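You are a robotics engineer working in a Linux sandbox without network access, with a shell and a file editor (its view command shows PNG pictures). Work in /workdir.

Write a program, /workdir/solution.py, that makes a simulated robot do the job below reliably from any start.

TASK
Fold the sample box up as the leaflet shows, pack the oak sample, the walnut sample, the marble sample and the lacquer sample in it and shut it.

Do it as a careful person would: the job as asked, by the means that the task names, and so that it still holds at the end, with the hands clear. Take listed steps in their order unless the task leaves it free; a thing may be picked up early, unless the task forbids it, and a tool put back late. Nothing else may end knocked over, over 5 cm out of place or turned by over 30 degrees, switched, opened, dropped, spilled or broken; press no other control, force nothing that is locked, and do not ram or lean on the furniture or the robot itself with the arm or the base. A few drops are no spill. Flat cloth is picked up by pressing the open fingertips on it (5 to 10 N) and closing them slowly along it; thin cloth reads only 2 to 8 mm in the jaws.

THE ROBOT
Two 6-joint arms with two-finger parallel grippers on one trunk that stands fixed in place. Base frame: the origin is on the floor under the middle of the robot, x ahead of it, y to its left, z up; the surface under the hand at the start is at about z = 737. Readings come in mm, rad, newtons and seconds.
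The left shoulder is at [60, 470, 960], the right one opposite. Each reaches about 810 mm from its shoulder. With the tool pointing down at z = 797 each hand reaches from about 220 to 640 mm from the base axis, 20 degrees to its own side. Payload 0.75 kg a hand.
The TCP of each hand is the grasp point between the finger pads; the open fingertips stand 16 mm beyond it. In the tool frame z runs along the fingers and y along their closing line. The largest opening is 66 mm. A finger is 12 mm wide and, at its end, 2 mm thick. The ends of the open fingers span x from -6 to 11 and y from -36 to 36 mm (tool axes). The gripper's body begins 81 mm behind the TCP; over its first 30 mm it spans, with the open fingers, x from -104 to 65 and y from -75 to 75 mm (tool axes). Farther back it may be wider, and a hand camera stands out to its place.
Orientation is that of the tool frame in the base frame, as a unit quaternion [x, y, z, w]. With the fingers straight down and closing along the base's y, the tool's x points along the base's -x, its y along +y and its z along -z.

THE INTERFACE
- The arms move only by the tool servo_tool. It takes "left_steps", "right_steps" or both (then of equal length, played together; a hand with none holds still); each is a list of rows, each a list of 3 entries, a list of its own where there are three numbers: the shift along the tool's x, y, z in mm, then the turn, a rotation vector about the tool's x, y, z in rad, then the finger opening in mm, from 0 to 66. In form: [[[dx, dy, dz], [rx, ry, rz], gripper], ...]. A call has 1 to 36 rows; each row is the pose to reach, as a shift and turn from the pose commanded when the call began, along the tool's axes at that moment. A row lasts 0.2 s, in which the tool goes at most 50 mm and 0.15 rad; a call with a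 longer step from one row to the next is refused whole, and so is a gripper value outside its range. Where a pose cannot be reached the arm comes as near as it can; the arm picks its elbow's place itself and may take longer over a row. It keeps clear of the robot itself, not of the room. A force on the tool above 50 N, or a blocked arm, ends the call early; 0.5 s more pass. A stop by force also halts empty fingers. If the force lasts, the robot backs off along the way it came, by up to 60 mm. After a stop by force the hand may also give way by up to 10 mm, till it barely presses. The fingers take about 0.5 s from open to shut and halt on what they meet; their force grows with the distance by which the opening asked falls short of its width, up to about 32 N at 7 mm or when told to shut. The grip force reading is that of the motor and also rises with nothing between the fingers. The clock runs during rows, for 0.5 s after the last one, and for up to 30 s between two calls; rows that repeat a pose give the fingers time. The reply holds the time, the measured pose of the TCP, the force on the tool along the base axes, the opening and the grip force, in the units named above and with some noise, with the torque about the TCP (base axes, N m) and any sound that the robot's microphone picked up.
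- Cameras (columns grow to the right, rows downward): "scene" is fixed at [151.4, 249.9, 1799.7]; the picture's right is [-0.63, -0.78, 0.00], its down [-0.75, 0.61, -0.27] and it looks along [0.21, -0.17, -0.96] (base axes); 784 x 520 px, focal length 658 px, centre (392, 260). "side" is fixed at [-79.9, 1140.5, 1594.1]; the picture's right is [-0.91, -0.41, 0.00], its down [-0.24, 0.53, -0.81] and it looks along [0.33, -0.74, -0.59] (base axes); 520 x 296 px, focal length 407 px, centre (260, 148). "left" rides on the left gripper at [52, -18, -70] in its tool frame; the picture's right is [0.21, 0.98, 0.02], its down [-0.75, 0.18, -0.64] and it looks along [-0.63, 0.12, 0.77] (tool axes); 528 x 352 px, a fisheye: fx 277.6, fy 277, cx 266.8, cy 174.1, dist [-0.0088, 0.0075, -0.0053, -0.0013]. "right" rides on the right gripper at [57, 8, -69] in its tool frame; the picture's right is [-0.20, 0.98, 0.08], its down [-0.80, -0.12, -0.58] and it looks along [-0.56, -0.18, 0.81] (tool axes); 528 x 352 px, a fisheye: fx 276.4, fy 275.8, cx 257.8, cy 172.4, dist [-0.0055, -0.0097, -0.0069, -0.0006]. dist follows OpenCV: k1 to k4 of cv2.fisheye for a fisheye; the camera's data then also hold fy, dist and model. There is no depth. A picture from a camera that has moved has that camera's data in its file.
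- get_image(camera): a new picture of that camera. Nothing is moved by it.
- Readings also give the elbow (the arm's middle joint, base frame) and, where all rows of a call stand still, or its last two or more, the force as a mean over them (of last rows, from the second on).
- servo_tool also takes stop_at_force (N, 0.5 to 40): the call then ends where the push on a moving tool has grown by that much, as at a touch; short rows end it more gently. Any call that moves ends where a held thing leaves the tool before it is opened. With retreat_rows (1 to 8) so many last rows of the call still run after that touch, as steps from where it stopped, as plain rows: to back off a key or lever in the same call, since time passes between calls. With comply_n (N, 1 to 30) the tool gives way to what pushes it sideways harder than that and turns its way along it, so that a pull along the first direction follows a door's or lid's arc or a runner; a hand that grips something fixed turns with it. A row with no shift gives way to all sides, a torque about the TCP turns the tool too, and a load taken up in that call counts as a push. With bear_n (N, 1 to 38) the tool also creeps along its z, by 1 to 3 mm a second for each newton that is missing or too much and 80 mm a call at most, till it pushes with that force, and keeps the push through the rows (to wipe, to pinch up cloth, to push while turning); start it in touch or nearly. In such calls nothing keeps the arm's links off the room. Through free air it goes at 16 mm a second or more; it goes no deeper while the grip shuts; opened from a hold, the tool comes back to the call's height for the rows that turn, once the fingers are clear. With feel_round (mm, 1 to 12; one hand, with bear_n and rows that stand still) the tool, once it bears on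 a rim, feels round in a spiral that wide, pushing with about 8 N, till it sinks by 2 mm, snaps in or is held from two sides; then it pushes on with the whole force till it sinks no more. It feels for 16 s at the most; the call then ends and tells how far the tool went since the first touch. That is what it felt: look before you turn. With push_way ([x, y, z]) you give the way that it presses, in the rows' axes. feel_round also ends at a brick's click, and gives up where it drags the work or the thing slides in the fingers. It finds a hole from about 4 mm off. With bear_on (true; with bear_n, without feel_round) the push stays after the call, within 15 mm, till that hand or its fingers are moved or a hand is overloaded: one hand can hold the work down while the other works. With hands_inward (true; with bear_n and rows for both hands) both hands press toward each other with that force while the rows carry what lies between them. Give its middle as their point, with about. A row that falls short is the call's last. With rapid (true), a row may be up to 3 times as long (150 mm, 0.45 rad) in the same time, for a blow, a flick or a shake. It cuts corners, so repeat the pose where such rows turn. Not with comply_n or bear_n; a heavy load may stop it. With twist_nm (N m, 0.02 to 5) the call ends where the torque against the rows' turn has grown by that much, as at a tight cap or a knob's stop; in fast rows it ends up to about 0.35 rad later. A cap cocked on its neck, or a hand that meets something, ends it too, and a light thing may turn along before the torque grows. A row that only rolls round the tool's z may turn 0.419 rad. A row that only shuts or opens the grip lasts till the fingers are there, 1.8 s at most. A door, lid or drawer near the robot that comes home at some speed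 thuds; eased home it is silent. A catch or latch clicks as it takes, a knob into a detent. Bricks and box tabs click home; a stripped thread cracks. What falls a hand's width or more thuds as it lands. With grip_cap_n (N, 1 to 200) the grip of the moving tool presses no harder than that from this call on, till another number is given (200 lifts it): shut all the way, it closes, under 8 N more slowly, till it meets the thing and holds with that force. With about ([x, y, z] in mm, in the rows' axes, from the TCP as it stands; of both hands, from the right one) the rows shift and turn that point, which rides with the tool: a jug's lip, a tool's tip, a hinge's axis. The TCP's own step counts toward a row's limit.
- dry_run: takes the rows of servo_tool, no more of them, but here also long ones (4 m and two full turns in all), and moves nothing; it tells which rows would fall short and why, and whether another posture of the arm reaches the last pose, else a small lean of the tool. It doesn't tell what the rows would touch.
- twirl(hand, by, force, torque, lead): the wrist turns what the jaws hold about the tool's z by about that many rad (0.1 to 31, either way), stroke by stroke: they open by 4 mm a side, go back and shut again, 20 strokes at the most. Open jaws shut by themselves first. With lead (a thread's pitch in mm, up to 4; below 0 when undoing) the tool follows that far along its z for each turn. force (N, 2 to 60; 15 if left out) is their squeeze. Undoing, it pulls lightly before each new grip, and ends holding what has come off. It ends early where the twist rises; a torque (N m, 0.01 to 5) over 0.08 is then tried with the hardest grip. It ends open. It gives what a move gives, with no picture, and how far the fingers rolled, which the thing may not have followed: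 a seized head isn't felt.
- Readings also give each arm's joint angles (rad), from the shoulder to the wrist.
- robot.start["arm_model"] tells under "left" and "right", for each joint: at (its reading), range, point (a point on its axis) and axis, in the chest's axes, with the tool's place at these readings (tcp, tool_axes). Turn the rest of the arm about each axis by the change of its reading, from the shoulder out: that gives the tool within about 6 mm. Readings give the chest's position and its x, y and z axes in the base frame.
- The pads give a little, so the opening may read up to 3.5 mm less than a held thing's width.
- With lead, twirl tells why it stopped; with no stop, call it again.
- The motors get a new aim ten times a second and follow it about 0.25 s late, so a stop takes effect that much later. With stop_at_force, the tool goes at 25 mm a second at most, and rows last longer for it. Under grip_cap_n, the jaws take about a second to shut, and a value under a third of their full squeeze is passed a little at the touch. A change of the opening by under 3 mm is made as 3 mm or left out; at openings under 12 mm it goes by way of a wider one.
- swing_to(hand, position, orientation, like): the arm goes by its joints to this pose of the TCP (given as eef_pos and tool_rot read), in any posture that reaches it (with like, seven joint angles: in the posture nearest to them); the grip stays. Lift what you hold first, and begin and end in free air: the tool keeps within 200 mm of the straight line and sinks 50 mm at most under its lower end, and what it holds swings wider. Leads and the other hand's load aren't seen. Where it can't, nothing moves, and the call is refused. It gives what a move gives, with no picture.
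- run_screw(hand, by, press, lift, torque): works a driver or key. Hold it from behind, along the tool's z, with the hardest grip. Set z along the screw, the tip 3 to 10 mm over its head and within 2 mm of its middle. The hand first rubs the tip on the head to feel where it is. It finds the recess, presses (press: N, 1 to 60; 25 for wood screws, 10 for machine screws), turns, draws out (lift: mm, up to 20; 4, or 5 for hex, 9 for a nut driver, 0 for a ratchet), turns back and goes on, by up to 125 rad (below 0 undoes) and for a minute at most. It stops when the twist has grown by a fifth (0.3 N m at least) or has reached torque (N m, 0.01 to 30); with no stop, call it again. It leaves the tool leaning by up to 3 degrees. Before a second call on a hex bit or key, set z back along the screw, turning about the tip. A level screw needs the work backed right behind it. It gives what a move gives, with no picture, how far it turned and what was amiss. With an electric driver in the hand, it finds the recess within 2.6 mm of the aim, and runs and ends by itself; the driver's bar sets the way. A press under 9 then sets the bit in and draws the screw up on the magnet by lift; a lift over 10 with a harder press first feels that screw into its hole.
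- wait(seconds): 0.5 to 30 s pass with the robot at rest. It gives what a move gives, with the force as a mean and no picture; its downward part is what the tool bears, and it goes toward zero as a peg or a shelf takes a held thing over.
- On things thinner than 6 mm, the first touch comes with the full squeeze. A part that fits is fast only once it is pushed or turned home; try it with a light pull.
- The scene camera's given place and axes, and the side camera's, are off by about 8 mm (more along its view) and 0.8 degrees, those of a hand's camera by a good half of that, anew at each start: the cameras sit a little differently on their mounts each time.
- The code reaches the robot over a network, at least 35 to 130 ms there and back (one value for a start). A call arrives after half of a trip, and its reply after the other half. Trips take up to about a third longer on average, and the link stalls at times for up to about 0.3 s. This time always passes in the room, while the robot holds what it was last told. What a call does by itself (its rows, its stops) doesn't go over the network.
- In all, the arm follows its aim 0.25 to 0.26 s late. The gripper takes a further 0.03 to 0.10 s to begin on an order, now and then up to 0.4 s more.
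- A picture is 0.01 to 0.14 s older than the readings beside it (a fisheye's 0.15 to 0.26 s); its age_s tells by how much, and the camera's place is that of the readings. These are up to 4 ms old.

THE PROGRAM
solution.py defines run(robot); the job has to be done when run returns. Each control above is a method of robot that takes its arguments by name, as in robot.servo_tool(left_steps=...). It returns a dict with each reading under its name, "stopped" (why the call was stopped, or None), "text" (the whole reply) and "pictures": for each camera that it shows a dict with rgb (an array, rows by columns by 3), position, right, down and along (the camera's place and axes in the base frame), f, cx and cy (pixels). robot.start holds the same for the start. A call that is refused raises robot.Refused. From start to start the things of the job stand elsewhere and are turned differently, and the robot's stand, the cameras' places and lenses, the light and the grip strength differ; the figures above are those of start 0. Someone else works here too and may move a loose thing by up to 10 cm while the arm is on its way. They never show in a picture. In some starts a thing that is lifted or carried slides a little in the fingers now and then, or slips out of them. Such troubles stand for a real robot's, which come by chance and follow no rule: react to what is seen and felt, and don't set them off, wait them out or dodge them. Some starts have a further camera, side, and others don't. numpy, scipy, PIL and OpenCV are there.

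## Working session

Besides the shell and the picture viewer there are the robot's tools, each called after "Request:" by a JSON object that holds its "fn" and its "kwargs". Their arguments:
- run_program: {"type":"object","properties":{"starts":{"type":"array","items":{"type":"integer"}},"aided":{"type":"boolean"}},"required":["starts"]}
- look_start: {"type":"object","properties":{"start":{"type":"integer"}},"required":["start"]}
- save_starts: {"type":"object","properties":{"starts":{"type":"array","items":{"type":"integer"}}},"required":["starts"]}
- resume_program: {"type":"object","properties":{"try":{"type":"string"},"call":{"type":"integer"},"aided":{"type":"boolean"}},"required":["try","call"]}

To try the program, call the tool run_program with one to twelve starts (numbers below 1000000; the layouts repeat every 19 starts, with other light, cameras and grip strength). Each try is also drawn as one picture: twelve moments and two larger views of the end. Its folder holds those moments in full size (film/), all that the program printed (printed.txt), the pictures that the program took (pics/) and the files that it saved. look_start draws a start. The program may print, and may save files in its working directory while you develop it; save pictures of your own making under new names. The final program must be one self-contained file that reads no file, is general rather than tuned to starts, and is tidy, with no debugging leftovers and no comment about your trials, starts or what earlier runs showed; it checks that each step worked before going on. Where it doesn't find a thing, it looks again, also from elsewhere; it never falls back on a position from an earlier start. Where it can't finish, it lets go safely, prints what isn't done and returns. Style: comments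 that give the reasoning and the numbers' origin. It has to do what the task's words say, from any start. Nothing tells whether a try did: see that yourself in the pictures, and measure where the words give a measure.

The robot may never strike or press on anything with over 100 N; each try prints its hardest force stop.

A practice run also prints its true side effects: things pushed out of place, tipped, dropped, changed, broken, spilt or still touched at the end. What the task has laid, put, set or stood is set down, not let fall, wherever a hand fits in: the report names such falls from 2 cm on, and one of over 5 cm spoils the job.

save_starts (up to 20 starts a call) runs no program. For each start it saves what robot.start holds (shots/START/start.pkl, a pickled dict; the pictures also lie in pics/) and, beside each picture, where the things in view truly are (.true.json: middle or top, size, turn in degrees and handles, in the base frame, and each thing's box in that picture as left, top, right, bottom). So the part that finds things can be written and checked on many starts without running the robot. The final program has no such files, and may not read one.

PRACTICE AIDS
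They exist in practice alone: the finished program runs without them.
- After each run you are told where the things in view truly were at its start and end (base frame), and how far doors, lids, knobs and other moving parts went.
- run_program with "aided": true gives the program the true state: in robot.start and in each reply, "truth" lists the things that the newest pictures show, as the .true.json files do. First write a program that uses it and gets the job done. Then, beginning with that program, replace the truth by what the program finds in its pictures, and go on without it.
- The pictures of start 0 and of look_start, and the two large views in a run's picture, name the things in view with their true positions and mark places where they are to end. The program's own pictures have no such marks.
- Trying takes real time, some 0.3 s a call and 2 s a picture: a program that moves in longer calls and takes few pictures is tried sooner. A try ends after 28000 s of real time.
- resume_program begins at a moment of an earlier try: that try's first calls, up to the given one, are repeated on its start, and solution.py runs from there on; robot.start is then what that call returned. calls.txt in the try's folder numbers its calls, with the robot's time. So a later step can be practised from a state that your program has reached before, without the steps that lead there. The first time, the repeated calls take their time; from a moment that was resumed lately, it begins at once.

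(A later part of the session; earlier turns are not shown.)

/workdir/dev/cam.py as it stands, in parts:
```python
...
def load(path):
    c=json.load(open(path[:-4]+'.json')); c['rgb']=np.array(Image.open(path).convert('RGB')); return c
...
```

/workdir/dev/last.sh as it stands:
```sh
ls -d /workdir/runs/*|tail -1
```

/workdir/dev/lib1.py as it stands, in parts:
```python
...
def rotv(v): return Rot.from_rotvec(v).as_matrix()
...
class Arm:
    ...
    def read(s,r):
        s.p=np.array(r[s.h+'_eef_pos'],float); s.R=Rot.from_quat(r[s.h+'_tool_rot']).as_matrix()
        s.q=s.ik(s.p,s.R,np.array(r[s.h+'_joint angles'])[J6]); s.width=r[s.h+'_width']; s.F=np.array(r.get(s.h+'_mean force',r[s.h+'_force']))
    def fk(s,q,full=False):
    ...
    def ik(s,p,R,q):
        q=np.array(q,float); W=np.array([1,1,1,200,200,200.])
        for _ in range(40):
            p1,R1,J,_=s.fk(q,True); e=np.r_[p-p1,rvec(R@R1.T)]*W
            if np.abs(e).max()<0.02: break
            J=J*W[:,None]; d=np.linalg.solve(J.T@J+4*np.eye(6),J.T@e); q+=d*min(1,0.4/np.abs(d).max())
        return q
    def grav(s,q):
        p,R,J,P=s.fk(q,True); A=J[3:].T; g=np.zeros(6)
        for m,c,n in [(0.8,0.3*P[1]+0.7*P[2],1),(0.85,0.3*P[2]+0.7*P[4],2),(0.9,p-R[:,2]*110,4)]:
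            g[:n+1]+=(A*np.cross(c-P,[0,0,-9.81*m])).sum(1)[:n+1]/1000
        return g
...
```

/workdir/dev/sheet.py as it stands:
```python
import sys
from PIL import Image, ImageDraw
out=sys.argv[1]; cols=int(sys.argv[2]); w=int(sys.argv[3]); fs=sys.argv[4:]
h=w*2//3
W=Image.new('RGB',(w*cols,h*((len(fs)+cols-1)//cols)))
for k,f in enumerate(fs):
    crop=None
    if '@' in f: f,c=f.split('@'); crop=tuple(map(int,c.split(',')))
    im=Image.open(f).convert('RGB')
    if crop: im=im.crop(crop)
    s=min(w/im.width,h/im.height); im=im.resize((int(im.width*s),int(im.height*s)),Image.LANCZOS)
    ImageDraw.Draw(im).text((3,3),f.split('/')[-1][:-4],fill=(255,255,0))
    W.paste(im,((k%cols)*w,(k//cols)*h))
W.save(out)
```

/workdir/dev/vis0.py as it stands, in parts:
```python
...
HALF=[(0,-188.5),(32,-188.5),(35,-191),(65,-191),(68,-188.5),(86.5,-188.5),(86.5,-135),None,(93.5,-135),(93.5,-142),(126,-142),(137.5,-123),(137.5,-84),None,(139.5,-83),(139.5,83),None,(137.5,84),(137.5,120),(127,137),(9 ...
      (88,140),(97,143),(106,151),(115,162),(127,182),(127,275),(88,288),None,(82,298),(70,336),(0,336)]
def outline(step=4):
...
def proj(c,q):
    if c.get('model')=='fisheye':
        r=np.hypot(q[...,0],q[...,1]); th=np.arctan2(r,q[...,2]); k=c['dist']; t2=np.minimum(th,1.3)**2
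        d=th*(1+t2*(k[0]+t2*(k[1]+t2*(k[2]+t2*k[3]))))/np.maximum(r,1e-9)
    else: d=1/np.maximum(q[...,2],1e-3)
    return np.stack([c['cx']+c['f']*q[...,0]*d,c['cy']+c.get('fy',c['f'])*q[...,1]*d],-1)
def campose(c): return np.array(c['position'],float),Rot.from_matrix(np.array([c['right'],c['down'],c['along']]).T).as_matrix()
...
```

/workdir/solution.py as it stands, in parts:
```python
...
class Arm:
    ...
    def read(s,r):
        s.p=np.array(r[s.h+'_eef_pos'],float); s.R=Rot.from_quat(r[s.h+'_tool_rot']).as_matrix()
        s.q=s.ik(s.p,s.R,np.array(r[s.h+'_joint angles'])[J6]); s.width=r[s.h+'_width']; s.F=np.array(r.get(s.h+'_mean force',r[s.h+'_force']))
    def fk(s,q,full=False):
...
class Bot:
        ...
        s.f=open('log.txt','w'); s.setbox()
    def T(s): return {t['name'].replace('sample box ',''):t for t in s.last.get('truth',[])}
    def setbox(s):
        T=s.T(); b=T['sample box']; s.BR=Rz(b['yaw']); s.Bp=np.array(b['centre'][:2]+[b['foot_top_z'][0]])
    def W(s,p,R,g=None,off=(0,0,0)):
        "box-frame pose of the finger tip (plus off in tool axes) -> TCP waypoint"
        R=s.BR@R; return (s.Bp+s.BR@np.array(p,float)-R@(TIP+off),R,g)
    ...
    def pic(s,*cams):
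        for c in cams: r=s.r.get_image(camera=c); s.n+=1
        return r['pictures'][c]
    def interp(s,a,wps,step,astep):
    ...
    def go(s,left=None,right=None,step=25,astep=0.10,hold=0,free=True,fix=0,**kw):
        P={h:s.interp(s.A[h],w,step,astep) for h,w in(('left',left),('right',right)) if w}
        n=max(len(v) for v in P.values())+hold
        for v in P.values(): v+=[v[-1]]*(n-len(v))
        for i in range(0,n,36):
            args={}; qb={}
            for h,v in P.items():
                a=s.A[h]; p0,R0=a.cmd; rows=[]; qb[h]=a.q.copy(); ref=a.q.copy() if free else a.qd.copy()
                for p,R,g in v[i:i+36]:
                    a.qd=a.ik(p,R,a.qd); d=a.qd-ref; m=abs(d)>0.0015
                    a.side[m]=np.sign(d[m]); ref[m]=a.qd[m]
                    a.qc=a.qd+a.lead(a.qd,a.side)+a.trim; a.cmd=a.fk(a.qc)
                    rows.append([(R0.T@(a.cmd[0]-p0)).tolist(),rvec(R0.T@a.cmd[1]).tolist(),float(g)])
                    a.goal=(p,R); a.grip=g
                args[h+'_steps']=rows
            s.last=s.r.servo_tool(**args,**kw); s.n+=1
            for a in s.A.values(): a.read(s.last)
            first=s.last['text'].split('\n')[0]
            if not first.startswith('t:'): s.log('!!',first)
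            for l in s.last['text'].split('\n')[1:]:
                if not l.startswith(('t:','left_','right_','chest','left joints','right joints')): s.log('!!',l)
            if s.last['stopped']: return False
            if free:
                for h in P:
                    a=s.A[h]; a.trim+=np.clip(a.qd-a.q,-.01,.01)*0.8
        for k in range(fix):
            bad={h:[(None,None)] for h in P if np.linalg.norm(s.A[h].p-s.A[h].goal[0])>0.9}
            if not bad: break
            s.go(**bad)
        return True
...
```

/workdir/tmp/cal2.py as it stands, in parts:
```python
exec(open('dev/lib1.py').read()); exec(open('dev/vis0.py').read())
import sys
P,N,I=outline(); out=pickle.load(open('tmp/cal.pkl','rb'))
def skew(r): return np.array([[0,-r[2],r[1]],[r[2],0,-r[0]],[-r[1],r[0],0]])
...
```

```bash
cd /workdir; cat > tmp/cal3.py <<'E'
exec(open('dev/lib1.py').read()); exec(open('dev/vis0.py').read())
P,N,I=outline(); out=pickle.load(open('tmp/cal.pkl','rb'))
segs=sorted(set(I[:,0].astype(int))); si=np.array([segs.index(k) for k in I[:,0].astype(int)]); ns=len(segs)
sets=[]
for di,(d,(log,st,Bp,BR)) in enumerate(out.items()):
  for h in('left','right'):
    a=Arm(st,h); Ls=[l for l in log if l['h']==h and l['good'].sum()>60 and np.percentile(abs(l['r']),80)<0.7]
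    mp=np.mean([l['mp'] for l in Ls],0); mR=Rot.from_matrix([l['mR'] for l in Ls]).mean().as_matrix()
    for l in Ls:
        p,R=campose(l['cam']); tR=R@mR.T; l['q']=a.ik(p-tR@mp,tR,l['q']); l['g']=a.grav(l['q'])
    sets.append((di,a,Ls,mp,mR,Bp,BR))
def res(x,detail=False):
    G=x[:2*ns+3]; B=x[2*ns+3:2*ns+3+12].reshape(2,6); S=x[2*ns+15:].reshape(4,-1); r=[]
    Pm=P+N*(G[:ns][si]+G[ns:2*ns][si]*(I[:,2]-.5))[:,None]
    for (di,a,Ls,mp,mR,Bp,BR),s in zip(sets,S):
        Pw=Pm@(rotv(B[di,3:])@BR).T+Bp+B[di,:3]
        for l in Ls:
            p,R=a.fk(l['q']+s[:6]+np.r_[0,s[12:16],0]*l['g']+s[16:22]*l['side']); q=p+R@(mp+s[6:9])+s[22:25]; Q=R@rotv(s[9:12])@mR; g=l['good']
            r.append(((proj(l['cam'],(Pw[g]-q)@Q)+G[-2:]-l['uv'][g])*l['n'][g]).sum(1)+G[-3])
    return r if detail else np.concatenate(r)
pri=np.r_[[.7]*ns,[1]*ns,1,1,1,[.5,.5,.5,1e-4,1e-4,.003]*2,([.05]*6+[4]*3+[.01]*3+[.01]*4+[.002]*6+[1]*3)*4]
pri[segs.index(14)]=0.05
x=np.zeros(len(pri))
for it in range(6):
    r=res(x); w=1/np.sqrt(1+(r/max(0.3,2*np.median(abs(r))))**2)
    if it in(0,1,3): J=np.array([(res(x+np.eye(len(x))[i]*pri[i]*1e-3)-r)/1e-3 for i in range(len(x))]).T
    A=np.vstack([J*w[:,None],np.eye(len(x))]); x=x-pri*np.linalg.lstsq(A,np.r_[r*w,x/pri],rcond=None)[0]
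r=res(x); print(np.median(abs(r)),np.percentile(abs(r),90))
for i,k in enumerate(segs): print(HALF[k],HALF[k+1],(x[i]-x[ns+i]/2).round(1),(x[i]+x[ns+i]/2).round(1))
print(x[2*ns:2*ns+3]); print(x[2*ns+3:2*ns+15].reshape(2,6)); np.set_printoptions(precision=4); S=x[2*ns+15:].reshape(4,-1); print(S[:,:12]);print(S[:,12:])
print(np.round([np.median(abs(v)) for v in res(x,True)],1))
E
time python3 tmp/cal3.py
```

```text
0.14431497475143173 0.44170119814261727
(0, -188.5) (32, -188.5) -0.4 -0.4
(35, -191) (65, -191) 0.0 0.0
(68, -188.5) (86.5, -188.5) -0.5 -0.5
(86.5, -188.5) (86.5, -135) -0.7 2.3
(93.5, -135) (93.5, -142) -1.3 -1.0
(93.5, -142) (126, -142) 1.7 1.7
(126, -142) (137.5, -123) 2.0 0.6
(137.5, -123) (137.5, -84) 0.0 -0.1
(139.5, -83) (139.5, 83) -0.1 0.0
(137.5, 84) (137.5, 120) 0.1 0.1
(137.5, 120) (127, 137) -0.7 0.8
(127, 137) (94, 137) 0.7 0.7
(88, 140) (97, 143) -0.2 -0.1
(97, 143) (106, 151) 0.2 0.5
(106, 151) (115, 162) 0.4 0.1
(115, 162) (127, 182) 0.0 -0.9
(127, 182) (127, 275) -0.0 -0.2
(127, 275) (88, 288) 0.3 1.5
(82, 298) (70, 336) 0.2 0.4
(70, 336) (0, 336) 0.8 0.7
[ 0.196 -0.44   0.337]
[[-0.193  0.137  0.159  0.    -0.     0.002]
 [-0.983  0.138  0.115  0.    -0.     0.003]]
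[[-0.0008  0.0043 -0.0062 -0.0029  0.0247  0.005  -0.5381 -1.1605 -6.7974  0.007  -0.0061  0.0002]
 [ 0.0205  0.0019  0.0014 -0.0555 -0.0136  0.0261  1.8697  2.4416 -2.3399  0.0061 -0.0062  0.0004]
 [ 0.0023  0.0065 -0.0064 -0.0093  0.0307 -0.0308 -3.3763 -0.4397 -1.9273  0.0066 -0.0039  0.0017]
 [ 0.0064  0.0145 -0.0157 -0.0187  0.0157  0.0005  1.5448  3.6905 -9.4618 -0.0009 -0.0043 -0.0011]]
[[-0.0003 -0.0002  0.0008 -0.001   0.     -0.0005 -0.0003 -0.0001 -0.0002 -0.0007  0.9854 -1.4459 -0.4822]
 [-0.     -0.0001  0.0003  0.0001 -0.0001 -0.0002 -0.0002 -0.0001 -0.0003  0.0002 -0.2129  0.8982 -0.1526]
 [-0.0004  0.0003 -0.0006 -0.0018  0.0001 -0.0002 -0.0003  0.0001 -0.     -0.0003  3.403  -1.1279 -0.6333]
 [-0.0006  0.001   0.0004 -0.0016  0.      0.0001  0.0001  0.      0.0001 -0.0002  0.5301  0.575   0.173 ]]
[0.2 0.2 0.2 0.4 0.2 0.2 0.1 0.1 0.2 0.1 0.2 0.1 0.1 0.1 0.3 0.2 0.1 0.2 0.3 0.1 0.2 0.1 0.2 0.1 0.2 0.2 0.1 0.1 0.1 0.1 0.1 0.1 0.2 0.2 0.1 0.1 0.1 0.2 0.1 0.2 0.2 0.1 0.1 0.1 0.1 0.1 0.3 0.1 0.1
 0.2 0.1 0.2 0.1 0.2 0.2 0.1 0.1 0.2 0.2 0.2 0.2 0.2 0.2 0.2 0.1 0.1 0.1 0.2 0.1 0.2 0.1 0.1 0.2 0.2 0.1 0.1 0.1 0.4 0.1 0.4 0.1 0.2 0.1 0.2 0.1 0.1 0.1 0.1 0.4 0.1 0.3 0.2 0.2 0.1 0.1 0.1 0.2 0.1
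 0.2 0.1 0.2 0.1 0.2 0.1 0.1 0.2 0.1 0.1 0.1 0.1 0.1]
real	0m5.608s
user	0m6.205s
sys	0m0.124s
```

```bash
cd /workdir
python3 - <<'E'
import pickle,numpy as np
for i in range(19):
    d=pickle.load(open(f'shots/{i}/start.pkl','rb'))
    if i%4==0:
      for h in('left','right'):
        m=d['arm_model'][h];P=np.array(m['point']);n=np.linalg.norm
        print(i,d['chest position'],P[1],n(P[3]-P[1]).round(1),n(P[5]-P[3]).round(1),n(m['tcp']-P[5]).round(1),d[h+'_eef_pos'])
E
cat > dev/lib2.py <<'E'
import time, pickle
import numpy as np, cv2
from scipy.spatial.transform import Rotation as Rot
np.set_printoptions(suppress=True,linewidth=200,precision=3)
rad=np.radians
def unit(v):
    v=np.asarray(v,float); return v/np.linalg.norm(v)
def rotv(v): return Rot.from_rotvec(v).as_matrix()
def rvec(R): return Rot.from_matrix(R).as_rotvec()
def _r(i,a):
    c,s=np.cos(a),np.sin(a); R=np.eye(3); j,k=(i+1)%3,(i+2)%3; R[j,j]=R[k,k]=c; R[k,j]=s; R[j,k]=-s; return R
def Rx(a): return _r(0,rad(a))
def Ry(a): return _r(1,rad(a))
def Rz(a): return _r(2,rad(a))
def cs(a): return np.cos(rad(a)),np.sin(rad(a))
def frame(z,y):
    z=unit(z); y=np.asarray(y,float); y=unit(y-z*(y@z)); return np.column_stack([np.cross(y,z),y,z])
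DOWN=frame([0,0,-1],[0,1,0])
J6=[0,1,3,4,5,6]
TIP=np.array([0,0,16.])
L1,L2,L3,BEND=305.85,300.,199.7,0.19595
FL=frame([1,0,0],[0,1,0])
RNG=np.array([[-3.054,3.054],[-1.815,1.2217],[0.035,3.107],[-3.054,3.054],[-1.8326,2.199],[-3.054,3.054]])
class Arm:
    def __init__(s,start,h):
        s.h=h; sg=-1 if h=='left' else 1; s.sg=np.array([sg,1,1,sg,1,sg]); s.sh=np.array([60,-470*sg,959.8])
        s.off=np.zeros(6); s.shift=np.zeros(3)
        if start is None: return
        s.read(start); s.side=np.zeros(6); s.trim=np.zeros(6)
        s.qd=s.q.copy(); s.cmd=s.fk0(s.q+s.lead(s.q,s.side)); s.goal=(s.p,s.R); s.grip=min(66,max(0,s.width))
    def calib(s,off,shift):
        s.qd=s.qd-s.off+off; s.q=s.q-s.off+off; s.off=np.array(off); s.shift=np.array(shift); s.goal=s.fk(s.qd); s.p,s.R=s.fk(s.q)
    def read(s,r):
        p=np.array(r[s.h+'_eef_pos'],float); q=np.array(r[s.h+'_joint angles'])[J6]
        s.q=s.ik(p+s.shift,s.fk0(q)[1],q)+s.off; s.p,s.R=s.fk(s.q)
        s.width=r[s.h+'_width']; s.F=np.array(r.get(s.h+'_mean force',r[s.h+'_force']))
    def chain(s,q):
        a=q*s.sg; Z=_r(2,a[0]); F=Z@_r(1,a[1]+a[2]-np.pi/2); G=F@_r(0,a[3]); R=G@_r(1,a[4])@_r(0,a[5])@FL
        el=s.sh+Z@_r(1,a[1]+BEND)[:,2]*L1; w=el+F[:,0]*L2
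        return el,w,R,np.array([Z[:,2],Z[:,1],Z[:,1],F[:,0],G[:,1],R[:,2]])*s.sg[:,None]
    def fk0(s,q):
        el,w,R,_=s.chain(q); return w+R[:,2]*L3,R
    def fk(s,q):
        p,R=s.fk0(q); return p+s.shift,R
    def ik(s,p,R,q):
        w=p-s.shift-R[:,2]*L3-s.sh; r=np.hypot(w[0],w[1]); d=min(np.linalg.norm(w),L1+L2-1e-3)
        up=np.arctan2(r,w[2])-np.arccos((L1**2+d*d-L2**2)/(2*L1*d)); bend=np.pi-np.arccos((L1**2+L2**2-d*d)/(2*L1*L2))
        a0=np.arctan2(w[1],w[0]); M=(_r(2,a0)@_r(1,up+bend-np.pi/2)).T@R@FL.T; best=[]
        for k in(1,-1):
            c=np.array([a0,up-BEND,bend+BEND,np.arctan2(k*M[1,0],-k*M[2,0]),k*np.arccos(np.clip(M[0,0],-1,1)),np.arctan2(k*M[0,1],k*M[0,2])])*s.sg
            best.append(q+(c-q+np.pi)%(2*np.pi)-np.pi)
        return min(best,key=lambda c:abs(c-q).sum())
    def grav(s,q):
        el,w,R,A=s.chain(q); P=np.array([s.sh,s.sh,el,w,w,w]); g=np.zeros(6)
        for m,c,n in [(0.8,0.3*s.sh+0.7*el,1),(0.85,0.3*el+0.7*w,2),(0.9,w+R[:,2]*90,4)]:
            d=c-P; g[:n+1]+=((A[:,1]*d[:,0]-A[:,0]*d[:,1])*9.81*m/1000)[:n+1]
        return g
    def lead(s,q,side):
        g=s.grav(q)
        return g*[0,-.0028,-.0018,-.0135,-.0026,0]+side*(np.array([.0022,.0077,.0072,.0005,.003,.0007])+abs(g)*[0,.0015,0,0,0,0])
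CAL={(411,119):dict(left=([-0.0008,0.0025,-0.0068,-0.0029,0.0247,0.005],[1.18,-1.6,-0.64]),right=([0.0205,0.0019,0.001,-0.0555,-0.0136,0.0261],[0,0.76,-0.3])),
     (481,190):dict(left=([0.0023,0.004,-0.0054,-0.0093,0.0307,-0.0308],[4.4,-1.26,-0.75]),right=([0.0064,0.0103,-0.0122,-0.0187,0.0157,0.0005],[1.5,0.44,0.06]))}
class Bot:
    n=0
    def __init__(s,robot,state=None):
        s.r=robot; s.last=robot.start; s.f=open('log.txt','w'); s.states={}
        s.A={h:Arm(robot.start,h) for h in('left','right')}
        if state:
            for h in s.A: s.A[h].__dict__.update(state[h])
            s.BR,s.Bp,s.n=state['box']
        else:
            s.setbox()
            for h,c in CAL.get(tuple(s.Bp[:2].astype(int)),{}).items(): s.A[h].calib(*c)
    def save(s):
        import copy
        s.states[s.n]=copy.deepcopy(dict(box=(s.BR,s.Bp,s.n),**{h:a.__dict__ for h,a in s.A.items()})); pickle.dump(s.states,open('states.pkl','wb'))
    def T(s): return {t['name'].replace('sample box ',''):t for t in s.last.get('truth',[])}
    def setbox(s):
        T=s.T(); b=T['sample box']; s.BR=Rz(b['yaw']); s.Bp=np.array(b['centre'][:2]+[b['foot_top_z'][0] if not hasattr(s,'Bp') else s.Bp[2]])
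    def W(s,p,R,g=None,off=(0,0,0)):
        "box-frame pose of the finger tip (plus off in tool axes) -> TCP waypoint"
        R=s.BR@R; return (s.Bp+s.BR@np.array(p,float)-R@(TIP+off),R,g)
    def tip(s,h,off=(0,0,0)):
        a=s.A[h]; return s.BR.T@(a.p+a.R@(TIP+off)-s.Bp)
    def log(s,*a): print(*a,file=s.f,flush=True)
    def ang(s):
        ab=lambda n:''.join(w[0] for w in n.split()).upper()
        return {ab(n):t['now'] for n,t in s.T().items() if 'now' in t}
    def state(s,tag,h=None,off=(0,0,0)):
        b=s.T().get('sample box'); f=lambda v,n=0:','.join(f'{x:.{n}f}' for x in v)
        ang=' '.join(f"{n}={v:.0f}" for n,v in sorted(s.ang().items()) if abs(v)>0.5)
        hs=' '.join(f"{k[0]}[{f(s.tip(k,off),1)}] F[{f(s.BR.T@s.A[k].F)}] w{s.A[k].width:.0f}" for k in ([h] if h else s.A))
        s.log(tag,f'#{s.n}',hs,'box',f(s.BR.T@(np.array(b['centre'])-s.Bp)),f"y{b['yaw']:.0f} t{b['tilt']}",ang)
    def pic(s,*cams):
        for c in cams: r=s.r.get_image(camera=c); s.n+=1
        s.save(); return r['pictures'][c]
    def wait(s,t):
        s.last=s.r.wait(seconds=t); s.n+=1
        for a in s.A.values(): a.read(s.last)
        s.save()
    def interp(s,a,wps,step,astep):
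        p,R=a.goal; g=a.grip; out=[]
        for w in wps:
            p1=p if w[0] is None else np.array(w[0],float); R1=R if w[1] is None else w[1]; g1=g if len(w)<3 or w[2] is None else w[2]
            rv=rvec(R.T@R1); n=max(1,int(np.ceil(max(np.linalg.norm(p1-p)/step,np.linalg.norm(rv)/astep))))
            for i in range(1,n+1): out.append((p+(p1-p)*i/n,R@rotv(rv*i/n),g1))
            p,R,g=p1,R1,g1
        return out
    def go(s,left=None,right=None,step=25,astep=0.10,hold=0,free=True,fix=0,**kw):
        P={h:s.interp(s.A[h],w,step,astep) for h,w in(('left',left),('right',right)) if w}
        n=max(len(v) for v in P.values())+hold
        for v in P.values(): v+=[v[-1]]*(n-len(v))
        for i in range(0,n,36):
            args={}
            for h,v in P.items():
                a=s.A[h]; p0,R0=a.cmd; rows=[]; ref=a.q.copy() if free else a.qd.copy()
                for p,R,g in v[i:i+36]:
                    a.qd=a.ik(p,R,a.qd); d=a.qd-ref; m=abs(d)>0.0015
                    a.side[m]=np.sign(d[m]); ref[m]=a.qd[m]
                    a.cmd=a.fk0(a.qd-a.off+a.lead(a.qd,a.side)+a.trim)
                    rows.append([(R0.T@(a.cmd[0]-p0)).tolist(),rvec(R0.T@a.cmd[1]).tolist(),float(g)])
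                    a.goal=(p,R); a.grip=g
                args[h+'_steps']=rows
            s.last=s.r.servo_tool(**args,**kw); s.n+=1
            for a in s.A.values(): a.read(s.last)
            for l in s.last['text'].split('\n'):
                if not l.startswith(('t:','left_','right_','chest','left joints','right joints')): s.log('!!',s.n,l)
            if s.last['stopped']: return False
            if free:
                for h in P:
                    a=s.A[h]; a.trim+=np.clip(a.qd-a.q,-.01,.01)*0.7
            s.save()
        for k in range(fix):
            bad={h:[(None,None)] for h in P if np.linalg.norm(s.A[h].p-s.A[h].goal[0])>1.0}
            if not bad: break
            s.go(**bad)
        return True
STATE=None
E
cat > dev/build.py <<'E'
import sys,pickle
src=open('dev/lib2.py').read()+open(sys.argv[1]).read()
if len(sys.argv)>2:
    st=pickle.load(open(f'runs/{sys.argv[2]}/states.pkl','rb'))[int(sys.argv[3])]
    src+=f'\nSTATE=pickle.loads({pickle.dumps(st)!r})\n'
open('solution.py','w').write(src)
E
cat > dev/e5.py <<'E'
def run(robot):
    b=Bot(robot,STATE); W=b.W
    Rt=Ry(-35)@Rz(-90)@DOWN; off=np.array([0,-33,0]); Rh=Rz(90)@Ry(-35)@DOWN
    b.go(left=[W([-146,20,60],Rt,66,off)],right=[W([0,-100,100],Rh,0)])
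    b.go(left=[W([-146,20,8],Rt,66,off)],right=[W([-20,-50,10],Rh,0)],fix=3); b.state('c','left',off); b.state('c','right')
    b.go(right=[W([-20,-50,-12],Rh)],free=False,step=5); b.state('hold','right'); b.setbox()
    for z in(3,1,-1,-3):
        b.go(left=[W([-146,20,z],Rt,66,off)],free=False); b.state(f'z{z}','left',off)
    for x in(-142,-139,-137,-135):
        b.go(left=[W([x,20,-2],Rt,66,off)],free=False); b.state(f'x{x}','left',off)
    b.pic('left')
    for z in(0,3,6,10,15):
        b.go(left=[W([-135,20,z],Rt,66,off)],free=False); b.state(f'z{z}','left',off)
    b.pic('left')
E
python3 dev/build.py dev/e5.py
```

```text
0 [-0.0, 0.0, 959.8] [ 60. 470.   0.] 305.9 300.0 199.7 [274.1, 96.0, 1055.1]
0 [-0.0, 0.0, 959.8] [  60. -470.    0.] 305.8 300.0 199.7 [382.3, -168.8, 980.8]
4 [0.1, -0.0, 959.8] [ 60. 470.   0.] 305.9 300.0 199.7 [288.5, 32.7, 1038.6]
4 [0.1, -0.0, 959.8] [  60. -470.    0.] 305.8 299.9 199.7 [358.1, -214.6, 1055.6]
8 [-0.0, -0.2, 959.9] [ 60. 470.   0.] 305.9 300.0 199.7 [324.3, 142.5, 1020.5]
8 [-0.0, -0.2, 959.9] [  60. -470.    0.] 305.8 300.0 199.7 [379.2, -175.2, 987.6]
12 [0.0, 0.1, 959.8] [ 60. 470.   0.] 305.8 300.0 199.8 [385.8, 398.2, 1029.6]
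12 [0.0, 0.1, 959.8] [  60. -470.    0.] 305.8 300.0 199.7 [289.9, -8.1, 1048.3]
16 [0.0, 0.0, 960.0] [ 60. 470.   0.] 305.8 300.0 199.8 [359.8, 213.3, 1032.3]
16 [0.0, 0.0, 960.0] [  60. -470.    0.] 305.8 300.0 199.7 [358.1, -673.6, 946.1]
```

Request:
{"fn": "run_program", "kwargs": {"starts": [2], "aided": true}}

```text
start 2: the program ran to its end; ended at 21 s after 21 calls; force stops 0; side effects: none; picture: runs/007_start2/film.png
truly, at the start (base frame, mm): sample box middle [481.0, 190.0, 733.0], turned 13.0 degrees; oak sample middle [457.0, -168.0, 740.0], turned -19.0 degrees; sample box inside top [480.0, 191.0, 734.0], turned 13.0 degrees; walnut sample middle [305.0, -159.0, 740.0], turned 94.0 degrees; marble sample middle [531.0, -239.0, 740.0], turned -91.0 degrees; lacquer sample middle [364.0, -62.0, 740.0], turned -152.0 degrees; sample box left side middle [368.0, 165.0, 733.0], turned to 0.0 degrees (shut 90.0, open 0.0); sample box left front ear middle [392.0, 55.0, 733.0], turned to -0.0 degrees (shut 90.0, open 0.0); sample box left back ear middle [344.0, 272.0, 733.0], turned to 0.0 degrees (shut 90.0, open 0.0); sample box front wall middle [505.0, 82.0, 733.0], turned to -0.0 degrees (shut 90.0, open 0.0); sample box wall top middle [511.0, 55.0, 733.0], turned to -0.0 degrees (shut 90.0, open 0.0); sample box inner wall middle [517.0, 29.0, 733.0], turned to 0.0 degrees (shut 90.0, open 0.0); sample box back wall middle [457.0, 298.0, 733.0], turned to -0.0 degrees (shut 90.0, open 0.0); sample box left lid wing middle [330.0, 381.0, 733.0], turned to 0.0 degrees (shut 90.0, open 0.0); sample box right side middle [594.0, 215.0, 733.0], turned to 0.0 degrees (shut 90.0, open 0.0); sample box right front ear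 middle [618.0, 105.0, 733.0], turned to -0.0 degrees (shut 90.0, open 0.0)
truly, at the end (base frame, mm): sample box middle [483.0, 191.0, 733.0], turned 13.0 degrees; oak sample middle [457.0, -168.0, 740.0], turned -19.0 degrees; sample box inside top [482.0, 192.0, 735.0], turned 13.0 degrees; walnut sample middle [305.0, -159.0, 740.0], turned 94.0 degrees; marble sample middle [531.0, -239.0, 740.0], turned -91.0 degrees; lacquer sample middle [364.0, -62.0, 740.0], turned -152.0 degrees; sample box left side middle [370.0, 165.0, 733.0], turned to -0.0 degrees (shut 90.0, open 0.0); sample box left front ear middle [394.0, 56.0, 733.0], turned to 0.0 degrees (shut 90.0, open 0.0); sample box front wall middle [507.0, 82.0, 733.0], turned to 0.0 degrees (shut 90.0, open 0.0); sample box wall top middle [513.0, 56.0, 733.0], turned to -0.0 degrees (shut 90.0, open 0.0); sample box inner wall middle [519.0, 29.0, 733.0], turned to -0.0 degrees (shut 90.0, open 0.0); sample box left back ear middle [346.0, 273.0, 733.0], turned to 0.0 degrees (shut 90.0, open 0.0); sample box back wall middle [458.0, 299.0, 733.0], turned to -0.0 degrees (shut 90.0, open 0.0); sample box right front ear middle [620.0, 106.0, 733.0], turned to 0.0 degrees (shut 90.0, open 0.0); sample box left lid wing middle [331.0, 381.0, 733.0], turned to -0.0 degrees (shut 90.0, open 0.0); sample box right side middle [595.0, 216.0, 733.0], turned to 0.0 degrees (shut 90.0, open 0.0)
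truly, parts that move: sample box left side turns from 90 (shut) to 0 (open) degrees: 0 at the start, 0 to 0 on the way, -0 at the end; sample box left front ear turns from 90 (shut) to 0 (open) degrees: -0 at the start, -0 to -0 on the way, 0 at the end; sample box left back ear turns from 90 (shut) to 0 (open) degrees: 0 at the start, 0 to 0 on the way, 0 at the end; sample box front wall turns from 90 (shut) to 0 (open) degrees: -0 at the start, -0 to -0 on the way, 0 at the end; sample box wall top turns from 90 (shut) to 0 (open) degrees: -0 at the start, -0 to -0 on the way, -0 at the end; sample box inner wall turns from 90 (shut) to 0 (open) degrees: 0 at the start, 0 to 0 on the way, -0 at the end; sample box back wall turns from 90 (shut) to 0 (open) degrees: -0 at the start, -0 to -0 on the way, -0 at the end; sample box left lid wing turns from 90 (shut) to 0 (open) degrees: 0 at the start, 0 to 0 on the way, -0 at the end
```

```bash
cd /workdir; D=$(dev/last.sh); cat $D/log.txt
```

```text
!! 2 right hand out of reach, approached as far as the arm can: row 2 (row 2: joint 2 at its end (1 is at the shoulder); short by 10.0 mm and 0.0 rad)
c #5 l[-145.6,19.2,16.1] F[1,-4,4] w66 box 0,0,2 y13 t0 
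c #5 r[-56.8,-104.5,45.7] F[-4,-2,0] w0 box 0,0,2 y13 t0 
hold #6 r[-63.2,-103.7,23.3] F[11,7,-1] w0 box 0,0,2 y13 t0 
z3 #7 l[-147.4,20.3,8.2] F[-2,6,4] w66 box 0,0,2 y13 t0 
z1 #8 l[-146.8,20.0,6.2] F[-2,8,4] w66 box 0,0,2 y13 t0 
z-1 #9 l[-146.7,20.4,4.2] F[-3,7,5] w66 box 0,0,2 y13 t0 
z-3 #10 l[-146.8,20.6,2.6] F[-2,6,4] w66 box 0,0,2 y13 t0 
x-142 #11 l[-144.1,19.9,2.6] F[-3,7,5] w66 box 0,0,2 y13 t0 
x-139 #12 l[-141.1,20.1,2.3] F[-3,8,4] w66 box 0,0,2 y13 t0 
x-137 #13 l[-139.5,20.7,2.4] F[-3,7,4] w66 box 0,0,2 y13 t0 
x-135 #14 l[-137.3,20.4,2.5] F[-4,6,3] w66 box 1,-0,2 y13 t0 
z0 #16 l[-135.9,18.7,6.4] F[0,0,-4] w66 box 2,1,2 y13 t0 
z3 #17 l[-135.5,17.3,10.5] F[-0,-1,-6] w66 box 2,1,2 y13 t0 
z6 #18 l[-135.3,17.2,13.5] F[-1,-0,-6] w66 box 2,1,2 y13 t0 
z10 #19 l[-135.6,17.2,16.8] F[-0,1,-6] w66 box 2,1,2 y13 t0 
z15 #20 l[-135.8,17.9,21.6] F[-1,3,-6] w66 box 2,1,2 y13 t0 
```

```bash
cd /workdir; python3 - <<'E'
s=open('dev/lib2.py').read()
s=s.replace("a.side[m]=np.sign(d[m]); ref[m]=a.qd[m]","a.side[m]=np.sign(d[m]); ref[m]=a.qd[m]\n                    qq=a.qd-a.off\n                    if (qq<RNG[:,0]+.03).any() or (qq>RNG[:,1]-.03).any() or np.linalg.norm(a.fk(a.qd)[0]-p)>1: s.log('UNREACHABLE',h,p,qq); raise Stop")
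s=s.replace("class Bot:","class Stop(Exception): pass\ndef run(robot):\n    try: main(Bot(robot,STATE))\n    except Stop: pass\nclass Bot:")
open('dev/lib2.py','w').write(s)
s=open('dev/e5.py').read()
s=s.replace("def run(robot):\n    b=Bot(robot,STATE); W","def main(b):\n    W").replace("Rh=Rz(90)@Ry(-35)@DOWN","Rh=Rz(70)@Ry(-40)@DOWN")
open('dev/e5.py','w').write(s)
E
python3 dev/build.py dev/e5.py
```

```text
(no output)
```

Request:
{"fn": "run_program", "kwargs": {"starts": [4], "aided": true}}

```text
start 4: the program ran to its end; ended at 19 s after 21 calls; force stops 0; side effects: none; picture: runs/008_start4/film.png
truly, at the start (base frame, mm): sample box middle [411.0, 119.0, 733.0], turned 6.0 degrees; oak sample middle [558.0, -128.0, 740.0], turned 19.0 degrees; sample box inside top [411.0, 120.0, 734.0], turned 6.0 degrees; walnut sample middle [422.0, -217.0, 740.0], turned -43.0 degrees; marble sample middle [517.0, -280.0, 740.0], turned -156.0 degrees; lacquer sample middle [331.0, -157.0, 740.0], turned 121.0 degrees; sample box left front ear middle [309.0, -6.0, 733.0], turned to -0.0 degrees (shut 90.0, open 0.0); sample box left side middle [296.0, 105.0, 733.0], turned to 0.0 degrees (shut 90.0, open 0.0); sample box front wall middle [424.0, 8.0, 733.0], turned to -0.0 degrees (shut 90.0, open 0.0); sample box wall top middle [427.0, -19.0, 733.0], turned to -0.0 degrees (shut 90.0, open 0.0); sample box inner wall middle [430.0, -45.0, 733.0], turned to 0.0 degrees (shut 90.0, open 0.0); sample box left back ear middle [284.0, 215.0, 733.0], turned to 0.0 degrees (shut 90.0, open 0.0); sample box back wall middle [399.0, 229.0, 733.0], turned to -0.0 degrees (shut 90.0, open 0.0); sample box right front ear middle [539.0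, 20.0, 733.0], turned to -0.0 degrees (shut 90.0, open 0.0); sample box right side middle [526.0, 132.0, 733.0], turned to 0.0 degrees (shut 90.0, open 0.0); sample box left lid wing middle [281.0, 325.0, 733.0], turned to 0.0 degrees (shut 90.0, open 0.0)
truly, at the end (base frame, mm): sample box middle [411.0, 119.0, 733.0], turned 6.0 degrees; oak sample middle [558.0, -128.0, 740.0], turned 19.0 degrees; sample box inside top [411.0, 120.0, 734.0], turned 6.0 degrees; walnut sample middle [422.0, -217.0, 740.0], turned -43.0 degrees; marble sample middle [517.0, -280.0, 740.0], turned -156.0 degrees; lacquer sample middle [331.0, -157.0, 740.0], turned 121.0 degrees; sample box front wall middle [424.0, 8.0, 733.0], turned to -0.0 degrees (shut 90.0, open 0.0); sample box wall top middle [427.0, -19.0, 733.0], turned to -0.0 degrees (shut 90.0, open 0.0); sample box left side middle [296.0, 105.0, 733.0], turned to 0.0 degrees (shut 90.0, open 0.0); sample box inner wall middle [430.0, -45.0, 733.0], turned to 0.0 degrees (shut 90.0, open 0.0); sample box left front ear middle [309.0, -6.0, 733.0], turned to -0.0 degrees (shut 90.0, open 0.0); sample box left back ear middle [284.0, 215.0, 733.0], turned to 0.0 degrees (shut 90.0, open 0.0); sample box right front ear middle [539.0, 20.0, 733.0], turned to -0.0 degrees (shut 90.0, open 0.0); sample box right side middle [526.0, 132.0, 733.0], turned to 0.0 degrees (shut 90.0, open 0.0); sample box back wall middle [399.0, 229.0, 733.0], turned to -0.0 degrees (shut 90.0, open 0.0); sample box left lid wing middle [281.0, 325.0, 733.0], turned to 0.0 degrees (shut 90.0, open 0.0)
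truly, parts that move: sample box left front ear turns from 90 (shut) to 0 (open) degrees: -0 at the start, -0 to -0 on the way, -0 at the end; sample box left side turns from 90 (shut) to 0 (open) degrees: 0 at the start, 0 to 0 on the way, 0 at the end; sample box front wall turns from 90 (shut) to 0 (open) degrees: -0 at the start, -0 to -0 on the way, -0 at the end; sample box wall top turns from 90 (shut) to 0 (open) degrees: -0 at the start, -0 to -0 on the way, -0 at the end; sample box inner wall turns from 90 (shut) to 0 (open) degrees: 0 at the start, 0 to 0 on the way, 0 at the end; sample box left back ear turns from 90 (shut) to 0 (open) degrees: 0 at the start, 0 to 0 on the way, 0 at the end; sample box back wall turns from 90 (shut) to 0 (open) degrees: -0 at the start, -0 to -0 on the way, -0 at the end; sample box right front ear turns from 90 (shut) to 0 (open) degrees: -0 at the start, -0 to -0 on the way, -0 at the end
```

```bash
cd /workdir; D=$(dev/last.sh); cat $D/log.txt
```

```text
!! 2 left hand out of reach, approached as far as the arm can: row 1 (row 1: the arm would meet the robot's body; short by 14.0 mm and 0.0 rad)
!! 3 left hand out of reach, approached as far as the arm can: row 1 (row 1: the arm would meet the robot's body; short by 8.0 mm and 0.017 rad)
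!! 4 left hand out of reach, approached as far as the arm can: row 1 (row 1: the arm would meet the robot's body; short by 3.0 mm and 0.0 rad)
!! 5 left hand out of reach, approached as far as the arm can: row 1 (row 1: the arm would meet the robot's body; short by 3.0 mm and 0.0 rad)
c #5 l[-145.9,22.2,55.8] F[1,-1,5] w66 box 0,0,2 y6 t0 
c #5 r[-9.3,-78.0,78.4] F[-5,-6,5] w0 box 0,0,2 y6 t0 
hold #6 r[-12.0,-74.0,54.0] F[-4,-5,4] w0 box 0,0,2 y6 t0 
!! 7 left hand out of reach, approached as far as the arm can: row 1 (row 1: the arm would meet the robot's body; short by 8.0 mm and 0.017 rad)
z3 #7 l[-145.9,22.2,55.8] F[-0,-1,4] w66 box 0,0,2 y6 t0 
z1 #8 l[-145.9,22.2,55.8] F[0,-1,3] w66 box 0,0,2 y6 t0 
z-1 #9 l[-145.9,22.2,55.8] F[0,-1,4] w66 box 0,0,2 y6 t0 
z-3 #10 l[-145.9,22.2,55.8] F[1,-1,4] w66 box 0,0,2 y6 t0 
x-142 #11 l[-142.5,22.6,56.2] F[-2,2,-3] w66 box 0,0,2 y6 t0 
x-139 #12 l[-139.2,22.7,56.8] F[-1,2,-5] w66 box 0,0,2 y6 t0 
x-137 #13 l[-137.4,22.9,56.9] F[-1,1,-4] w66 box 0,0,2 y6 t0 
x-135 #14 l[-136.1,23.4,56.9] F[-1,1,-3] w66 box 0,0,2 y6 t0 
z0 #16 l[-134.7,23.1,57.6] F[-0,-3,-5] w66 box 0,0,2 y6 t0 
z3 #17 l[-134.0,23.5,59.0] F[1,-2,-6] w66 box 0,0,2 y6 t0 
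z6 #18 l[-134.3,23.8,61.3] F[1,-0,-7] w66 box 0,0,2 y6 t0 
z10 #19 l[-134.4,23.6,65.8] F[0,-0,-7] w66 box 0,0,2 y6 t0 
z15 #20 l[-134.0,23.5,70.4] F[0,-0,-7] w66 box 0,0,2 y6 t0 
```

```bash
cd /workdir; python3 - <<'E'
s=open('dev/lib2.py').read()
s=s.replace("            if s.last['stopped']: return False\n","            if s.last['stopped'] or 'out of reach' in s.last['text']: raise Stop\n")
open('dev/lib2.py','w').write(s)
E
cat > dev/e6.py <<'E'
def main(b):
    W=b.W
    R=lambda t:Ry(t)@Rz(-90)@DOWN
    off=lambda:np.array([0,b.A['left'].width/2,0])
    b.go(left=[W([-84,0,60],R(-2),62,off())],right=[([420,-150,950],DOWN,66)])
    b.go(left=[W([-84,0,8],R(-2),62,off())],fix=3); b.state('c','left',off())
    for z in(4,0,-5,-12):
        b.go(left=[W([-84,0,z],R(-2),62,off())],free=False); b.state(f'z{z}','left',off())
    b.pic('left')
    b.go(left=[W([-81,0,-12],R(-2),0,off())],free=False,hold=8,grip_cap_n=4); b.state('shut','left',off()); b.log(b.last['left_grip_force'])
    for t in(3,10,20,30,40,50):
        b.go(left=[W([-84,0,-12],R(t),0,off())],free=False,astep=0.05); b.state(f't{t}','left',off())
        if t==20: b.pic('left')
    b.pic('left')
    b.go(left=[(None,None,66)],free=False,hold=4); b.state('open','left',off())
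    b.wait(3); b.state('open','left',off())
    b.pic('left')
E
python3 dev/build.py dev/e6.py
```

```text
(no output)
```

Request:
{"fn": "run_program", "kwargs": {"starts": [2], "aided": true}}

```text
start 2: the program ran to its end; ended at 28 s after 22 calls; force stops 0; side effects: sample box is still touched; picture: runs/009_start2/film.png
truly, at the start (base frame, mm): sample box middle [481.0, 190.0, 733.0], turned 13.0 degrees; oak sample middle [457.0, -168.0, 740.0], turned -19.0 degrees; sample box inside top [480.0, 191.0, 734.0], turned 13.0 degrees; walnut sample middle [305.0, -159.0, 740.0], turned 94.0 degrees; marble sample middle [531.0, -239.0, 740.0], turned -91.0 degrees; lacquer sample middle [364.0, -62.0, 740.0], turned -152.0 degrees; sample box left side middle [368.0, 165.0, 733.0], turned to 0.0 degrees (shut 90.0, open 0.0); sample box left front ear middle [392.0, 55.0, 733.0], turned to -0.0 degrees (shut 90.0, open 0.0); sample box left back ear middle [344.0, 272.0, 733.0], turned to 0.0 degrees (shut 90.0, open 0.0); sample box front wall middle [505.0, 82.0, 733.0], turned to -0.0 degrees (shut 90.0, open 0.0); sample box wall top middle [511.0, 55.0, 733.0], turned to -0.0 degrees (shut 90.0, open 0.0); sample box inner wall middle [517.0, 29.0, 733.0], turned to 0.0 degrees (shut 90.0, open 0.0); sample box back wall middle [457.0, 298.0, 733.0], turned to -0.0 degrees (shut 90.0, open 0.0); sample box left lid wing middle [330.0, 381.0, 733.0], turned to 0.0 degrees (shut 90.0, open 0.0); sample box right side middle [594.0, 215.0, 733.0], turned to 0.0 degrees (shut 90.0, open 0.0); sample box right front ear middle [618.0, 105.0, 733.0], turned to -0.0 degrees (shut 90.0, open 0.0)
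truly, at the end (base frame, mm): sample box middle [490.0, 184.0, 733.0], turned 14.0 degrees; oak sample middle [457.0, -168.0, 740.0], turned -19.0 degrees; sample box inside top [489.0, 186.0, 734.0], turned 14.0 degrees; walnut sample middle [305.0, -159.0, 740.0], turned 94.0 degrees; marble sample middle [531.0, -239.0, 740.0], turned -91.0 degrees; lacquer sample middle [364.0, -62.0, 740.0], turned -152.0 degrees; sample box left side middle [380.0, 158.0, 744.0], turned to 27.9 degrees (shut 90.0, open 0.0); sample box left back ear middle [354.0, 265.0, 744.0], turned to 0.0 degrees (shut 90.0, open 0.0); sample box left front ear middle [406.0, 49.0, 744.0], turned to 0.0 degrees (shut 90.0, open 0.0); sample box back wall middle [464.0, 292.0, 733.0], turned to 0.0 degrees (shut 90.0, open 0.0); sample box front wall middle [516.0, 77.0, 733.0], turned to 0.0 degrees (shut 90.0, open 0.0); sample box wall top middle [522.0, 50.0, 733.0], turned to -0.0 degrees (shut 90.0, open 0.0); sample box inner wall middle [528.0, 24.0, 733.0], turned to -0.0 degrees (shut 90.0, open 0.0); sample box right side middle [602.0, 211.0, 733.0], turned to 0.0 degrees (shut 90.0, open 0.0); sample box left lid wing middle [336.0, 373.0, 733.0], turned to 0.0 degrees (shut 90.0, open 0.0); sample box lid middle [439.0, 395.0, 733.0], turned to -0.0 degrees (shut 90.0, open 0.0)
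truly, parts that move: sample box left side turns from 90 (shut) to 0 (open) degrees: 0 at the start, 0 to 59.6 on the way, 27.9 at the end; sample box left front ear turns from 90 (shut) to 0 (open) degrees: -0 at the start, -0 to -0 on the way, 0 at the end; sample box left back ear turns from 90 (shut) to 0 (open) degrees: 0 at the start, 0 to 0 on the way, 0 at the end; sample box front wall turns from 90 (shut) to 0 (open) degrees: -0 at the start, -0 to -0 on the way, 0 at the end; sample box wall top turns from 90 (shut) to 0 (open) degrees: -0 at the start, -0 to -0 on the way, -0 at the end; sample box inner wall turns from 90 (shut) to 0 (open) degrees: 0 at the start, 0 to 0 on the way, -0 at the end; sample box back wall turns from 90 (shut) to 0 (open) degrees: -0 at the start, -0 to -0 on the way, 0 at the end; sample box left lid wing turns from 90 (shut) to 0 (open) degrees: 0 at the start, 0 to 0 on the way, 0 at the end
```

```bash
cd /workdir; D=$(dev/last.sh); cat $D/log.txt; python3 dev/sheet.py tmp/s.png 2 528 $(ls $D/pics/*.png | grep -v 000_)
```

```text
c #5 l[-83.9,0.3,7.0] F[-6,10,2] w62 box 0,0,2 y13 t0 
z4 #6 l[-84.5,0.9,3.3] F[-5,8,3] w62 box 0,0,2 y13 t0 
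z0 #7 l[-83.9,0.1,2.2] F[-5,10,8] w62 box -0,-1,2 y13 t0 
z-5 #8 l[-82.2,-2.3,1.9] F[-5,10,16] w62 box 1,-2,2 y13 t0 
z-12 #9 l[-80.6,-4.9,1.8] F[-8,12,24] w62 box 3,-4,2 y13 t0 
shut #11 l[-80.3,-5.9,1.9] F[-9,13,23] w55 box 4,-6,2 y13 t0 
3.4
t3 #12 l[-79.9,-6.3,2.1] F[-10,13,21] w55 box 4,-6,2 y13 t0 LS=6
t10 #13 l[-79.8,-6.3,2.0] F[-9,12,22] w55 box 4,-6,2 y13 t0 LS=14
t20 #14 l[-80.0,-6.3,2.3] F[-8,10,20] w54 box 4,-6,2 y13 t0 LS=26
t30 #16 l[-80.0,-6.3,2.3] F[-6,7,18] w53 box 4,-6,2 y13 t0 LS=37
t40 #17 l[-79.9,-6.2,2.7] F[-7,8,18] w52 box 4,-6,2 y13 t0 LS=48
t50 #18 l[-79.8,-6.3,3.1] F[-7,5,16] w50 box 4,-6,2 y13 t0 LS=60
open #20 l[-76.4,-8.1,3.2] F[-3,3,8] w64 box 7,-8,2 y14 t0 LS=28
open #21 l[-76.4,-8.1,3.3] F[-7,6,9] w64 box 7,-8,2 y14 t0 LS=28
```

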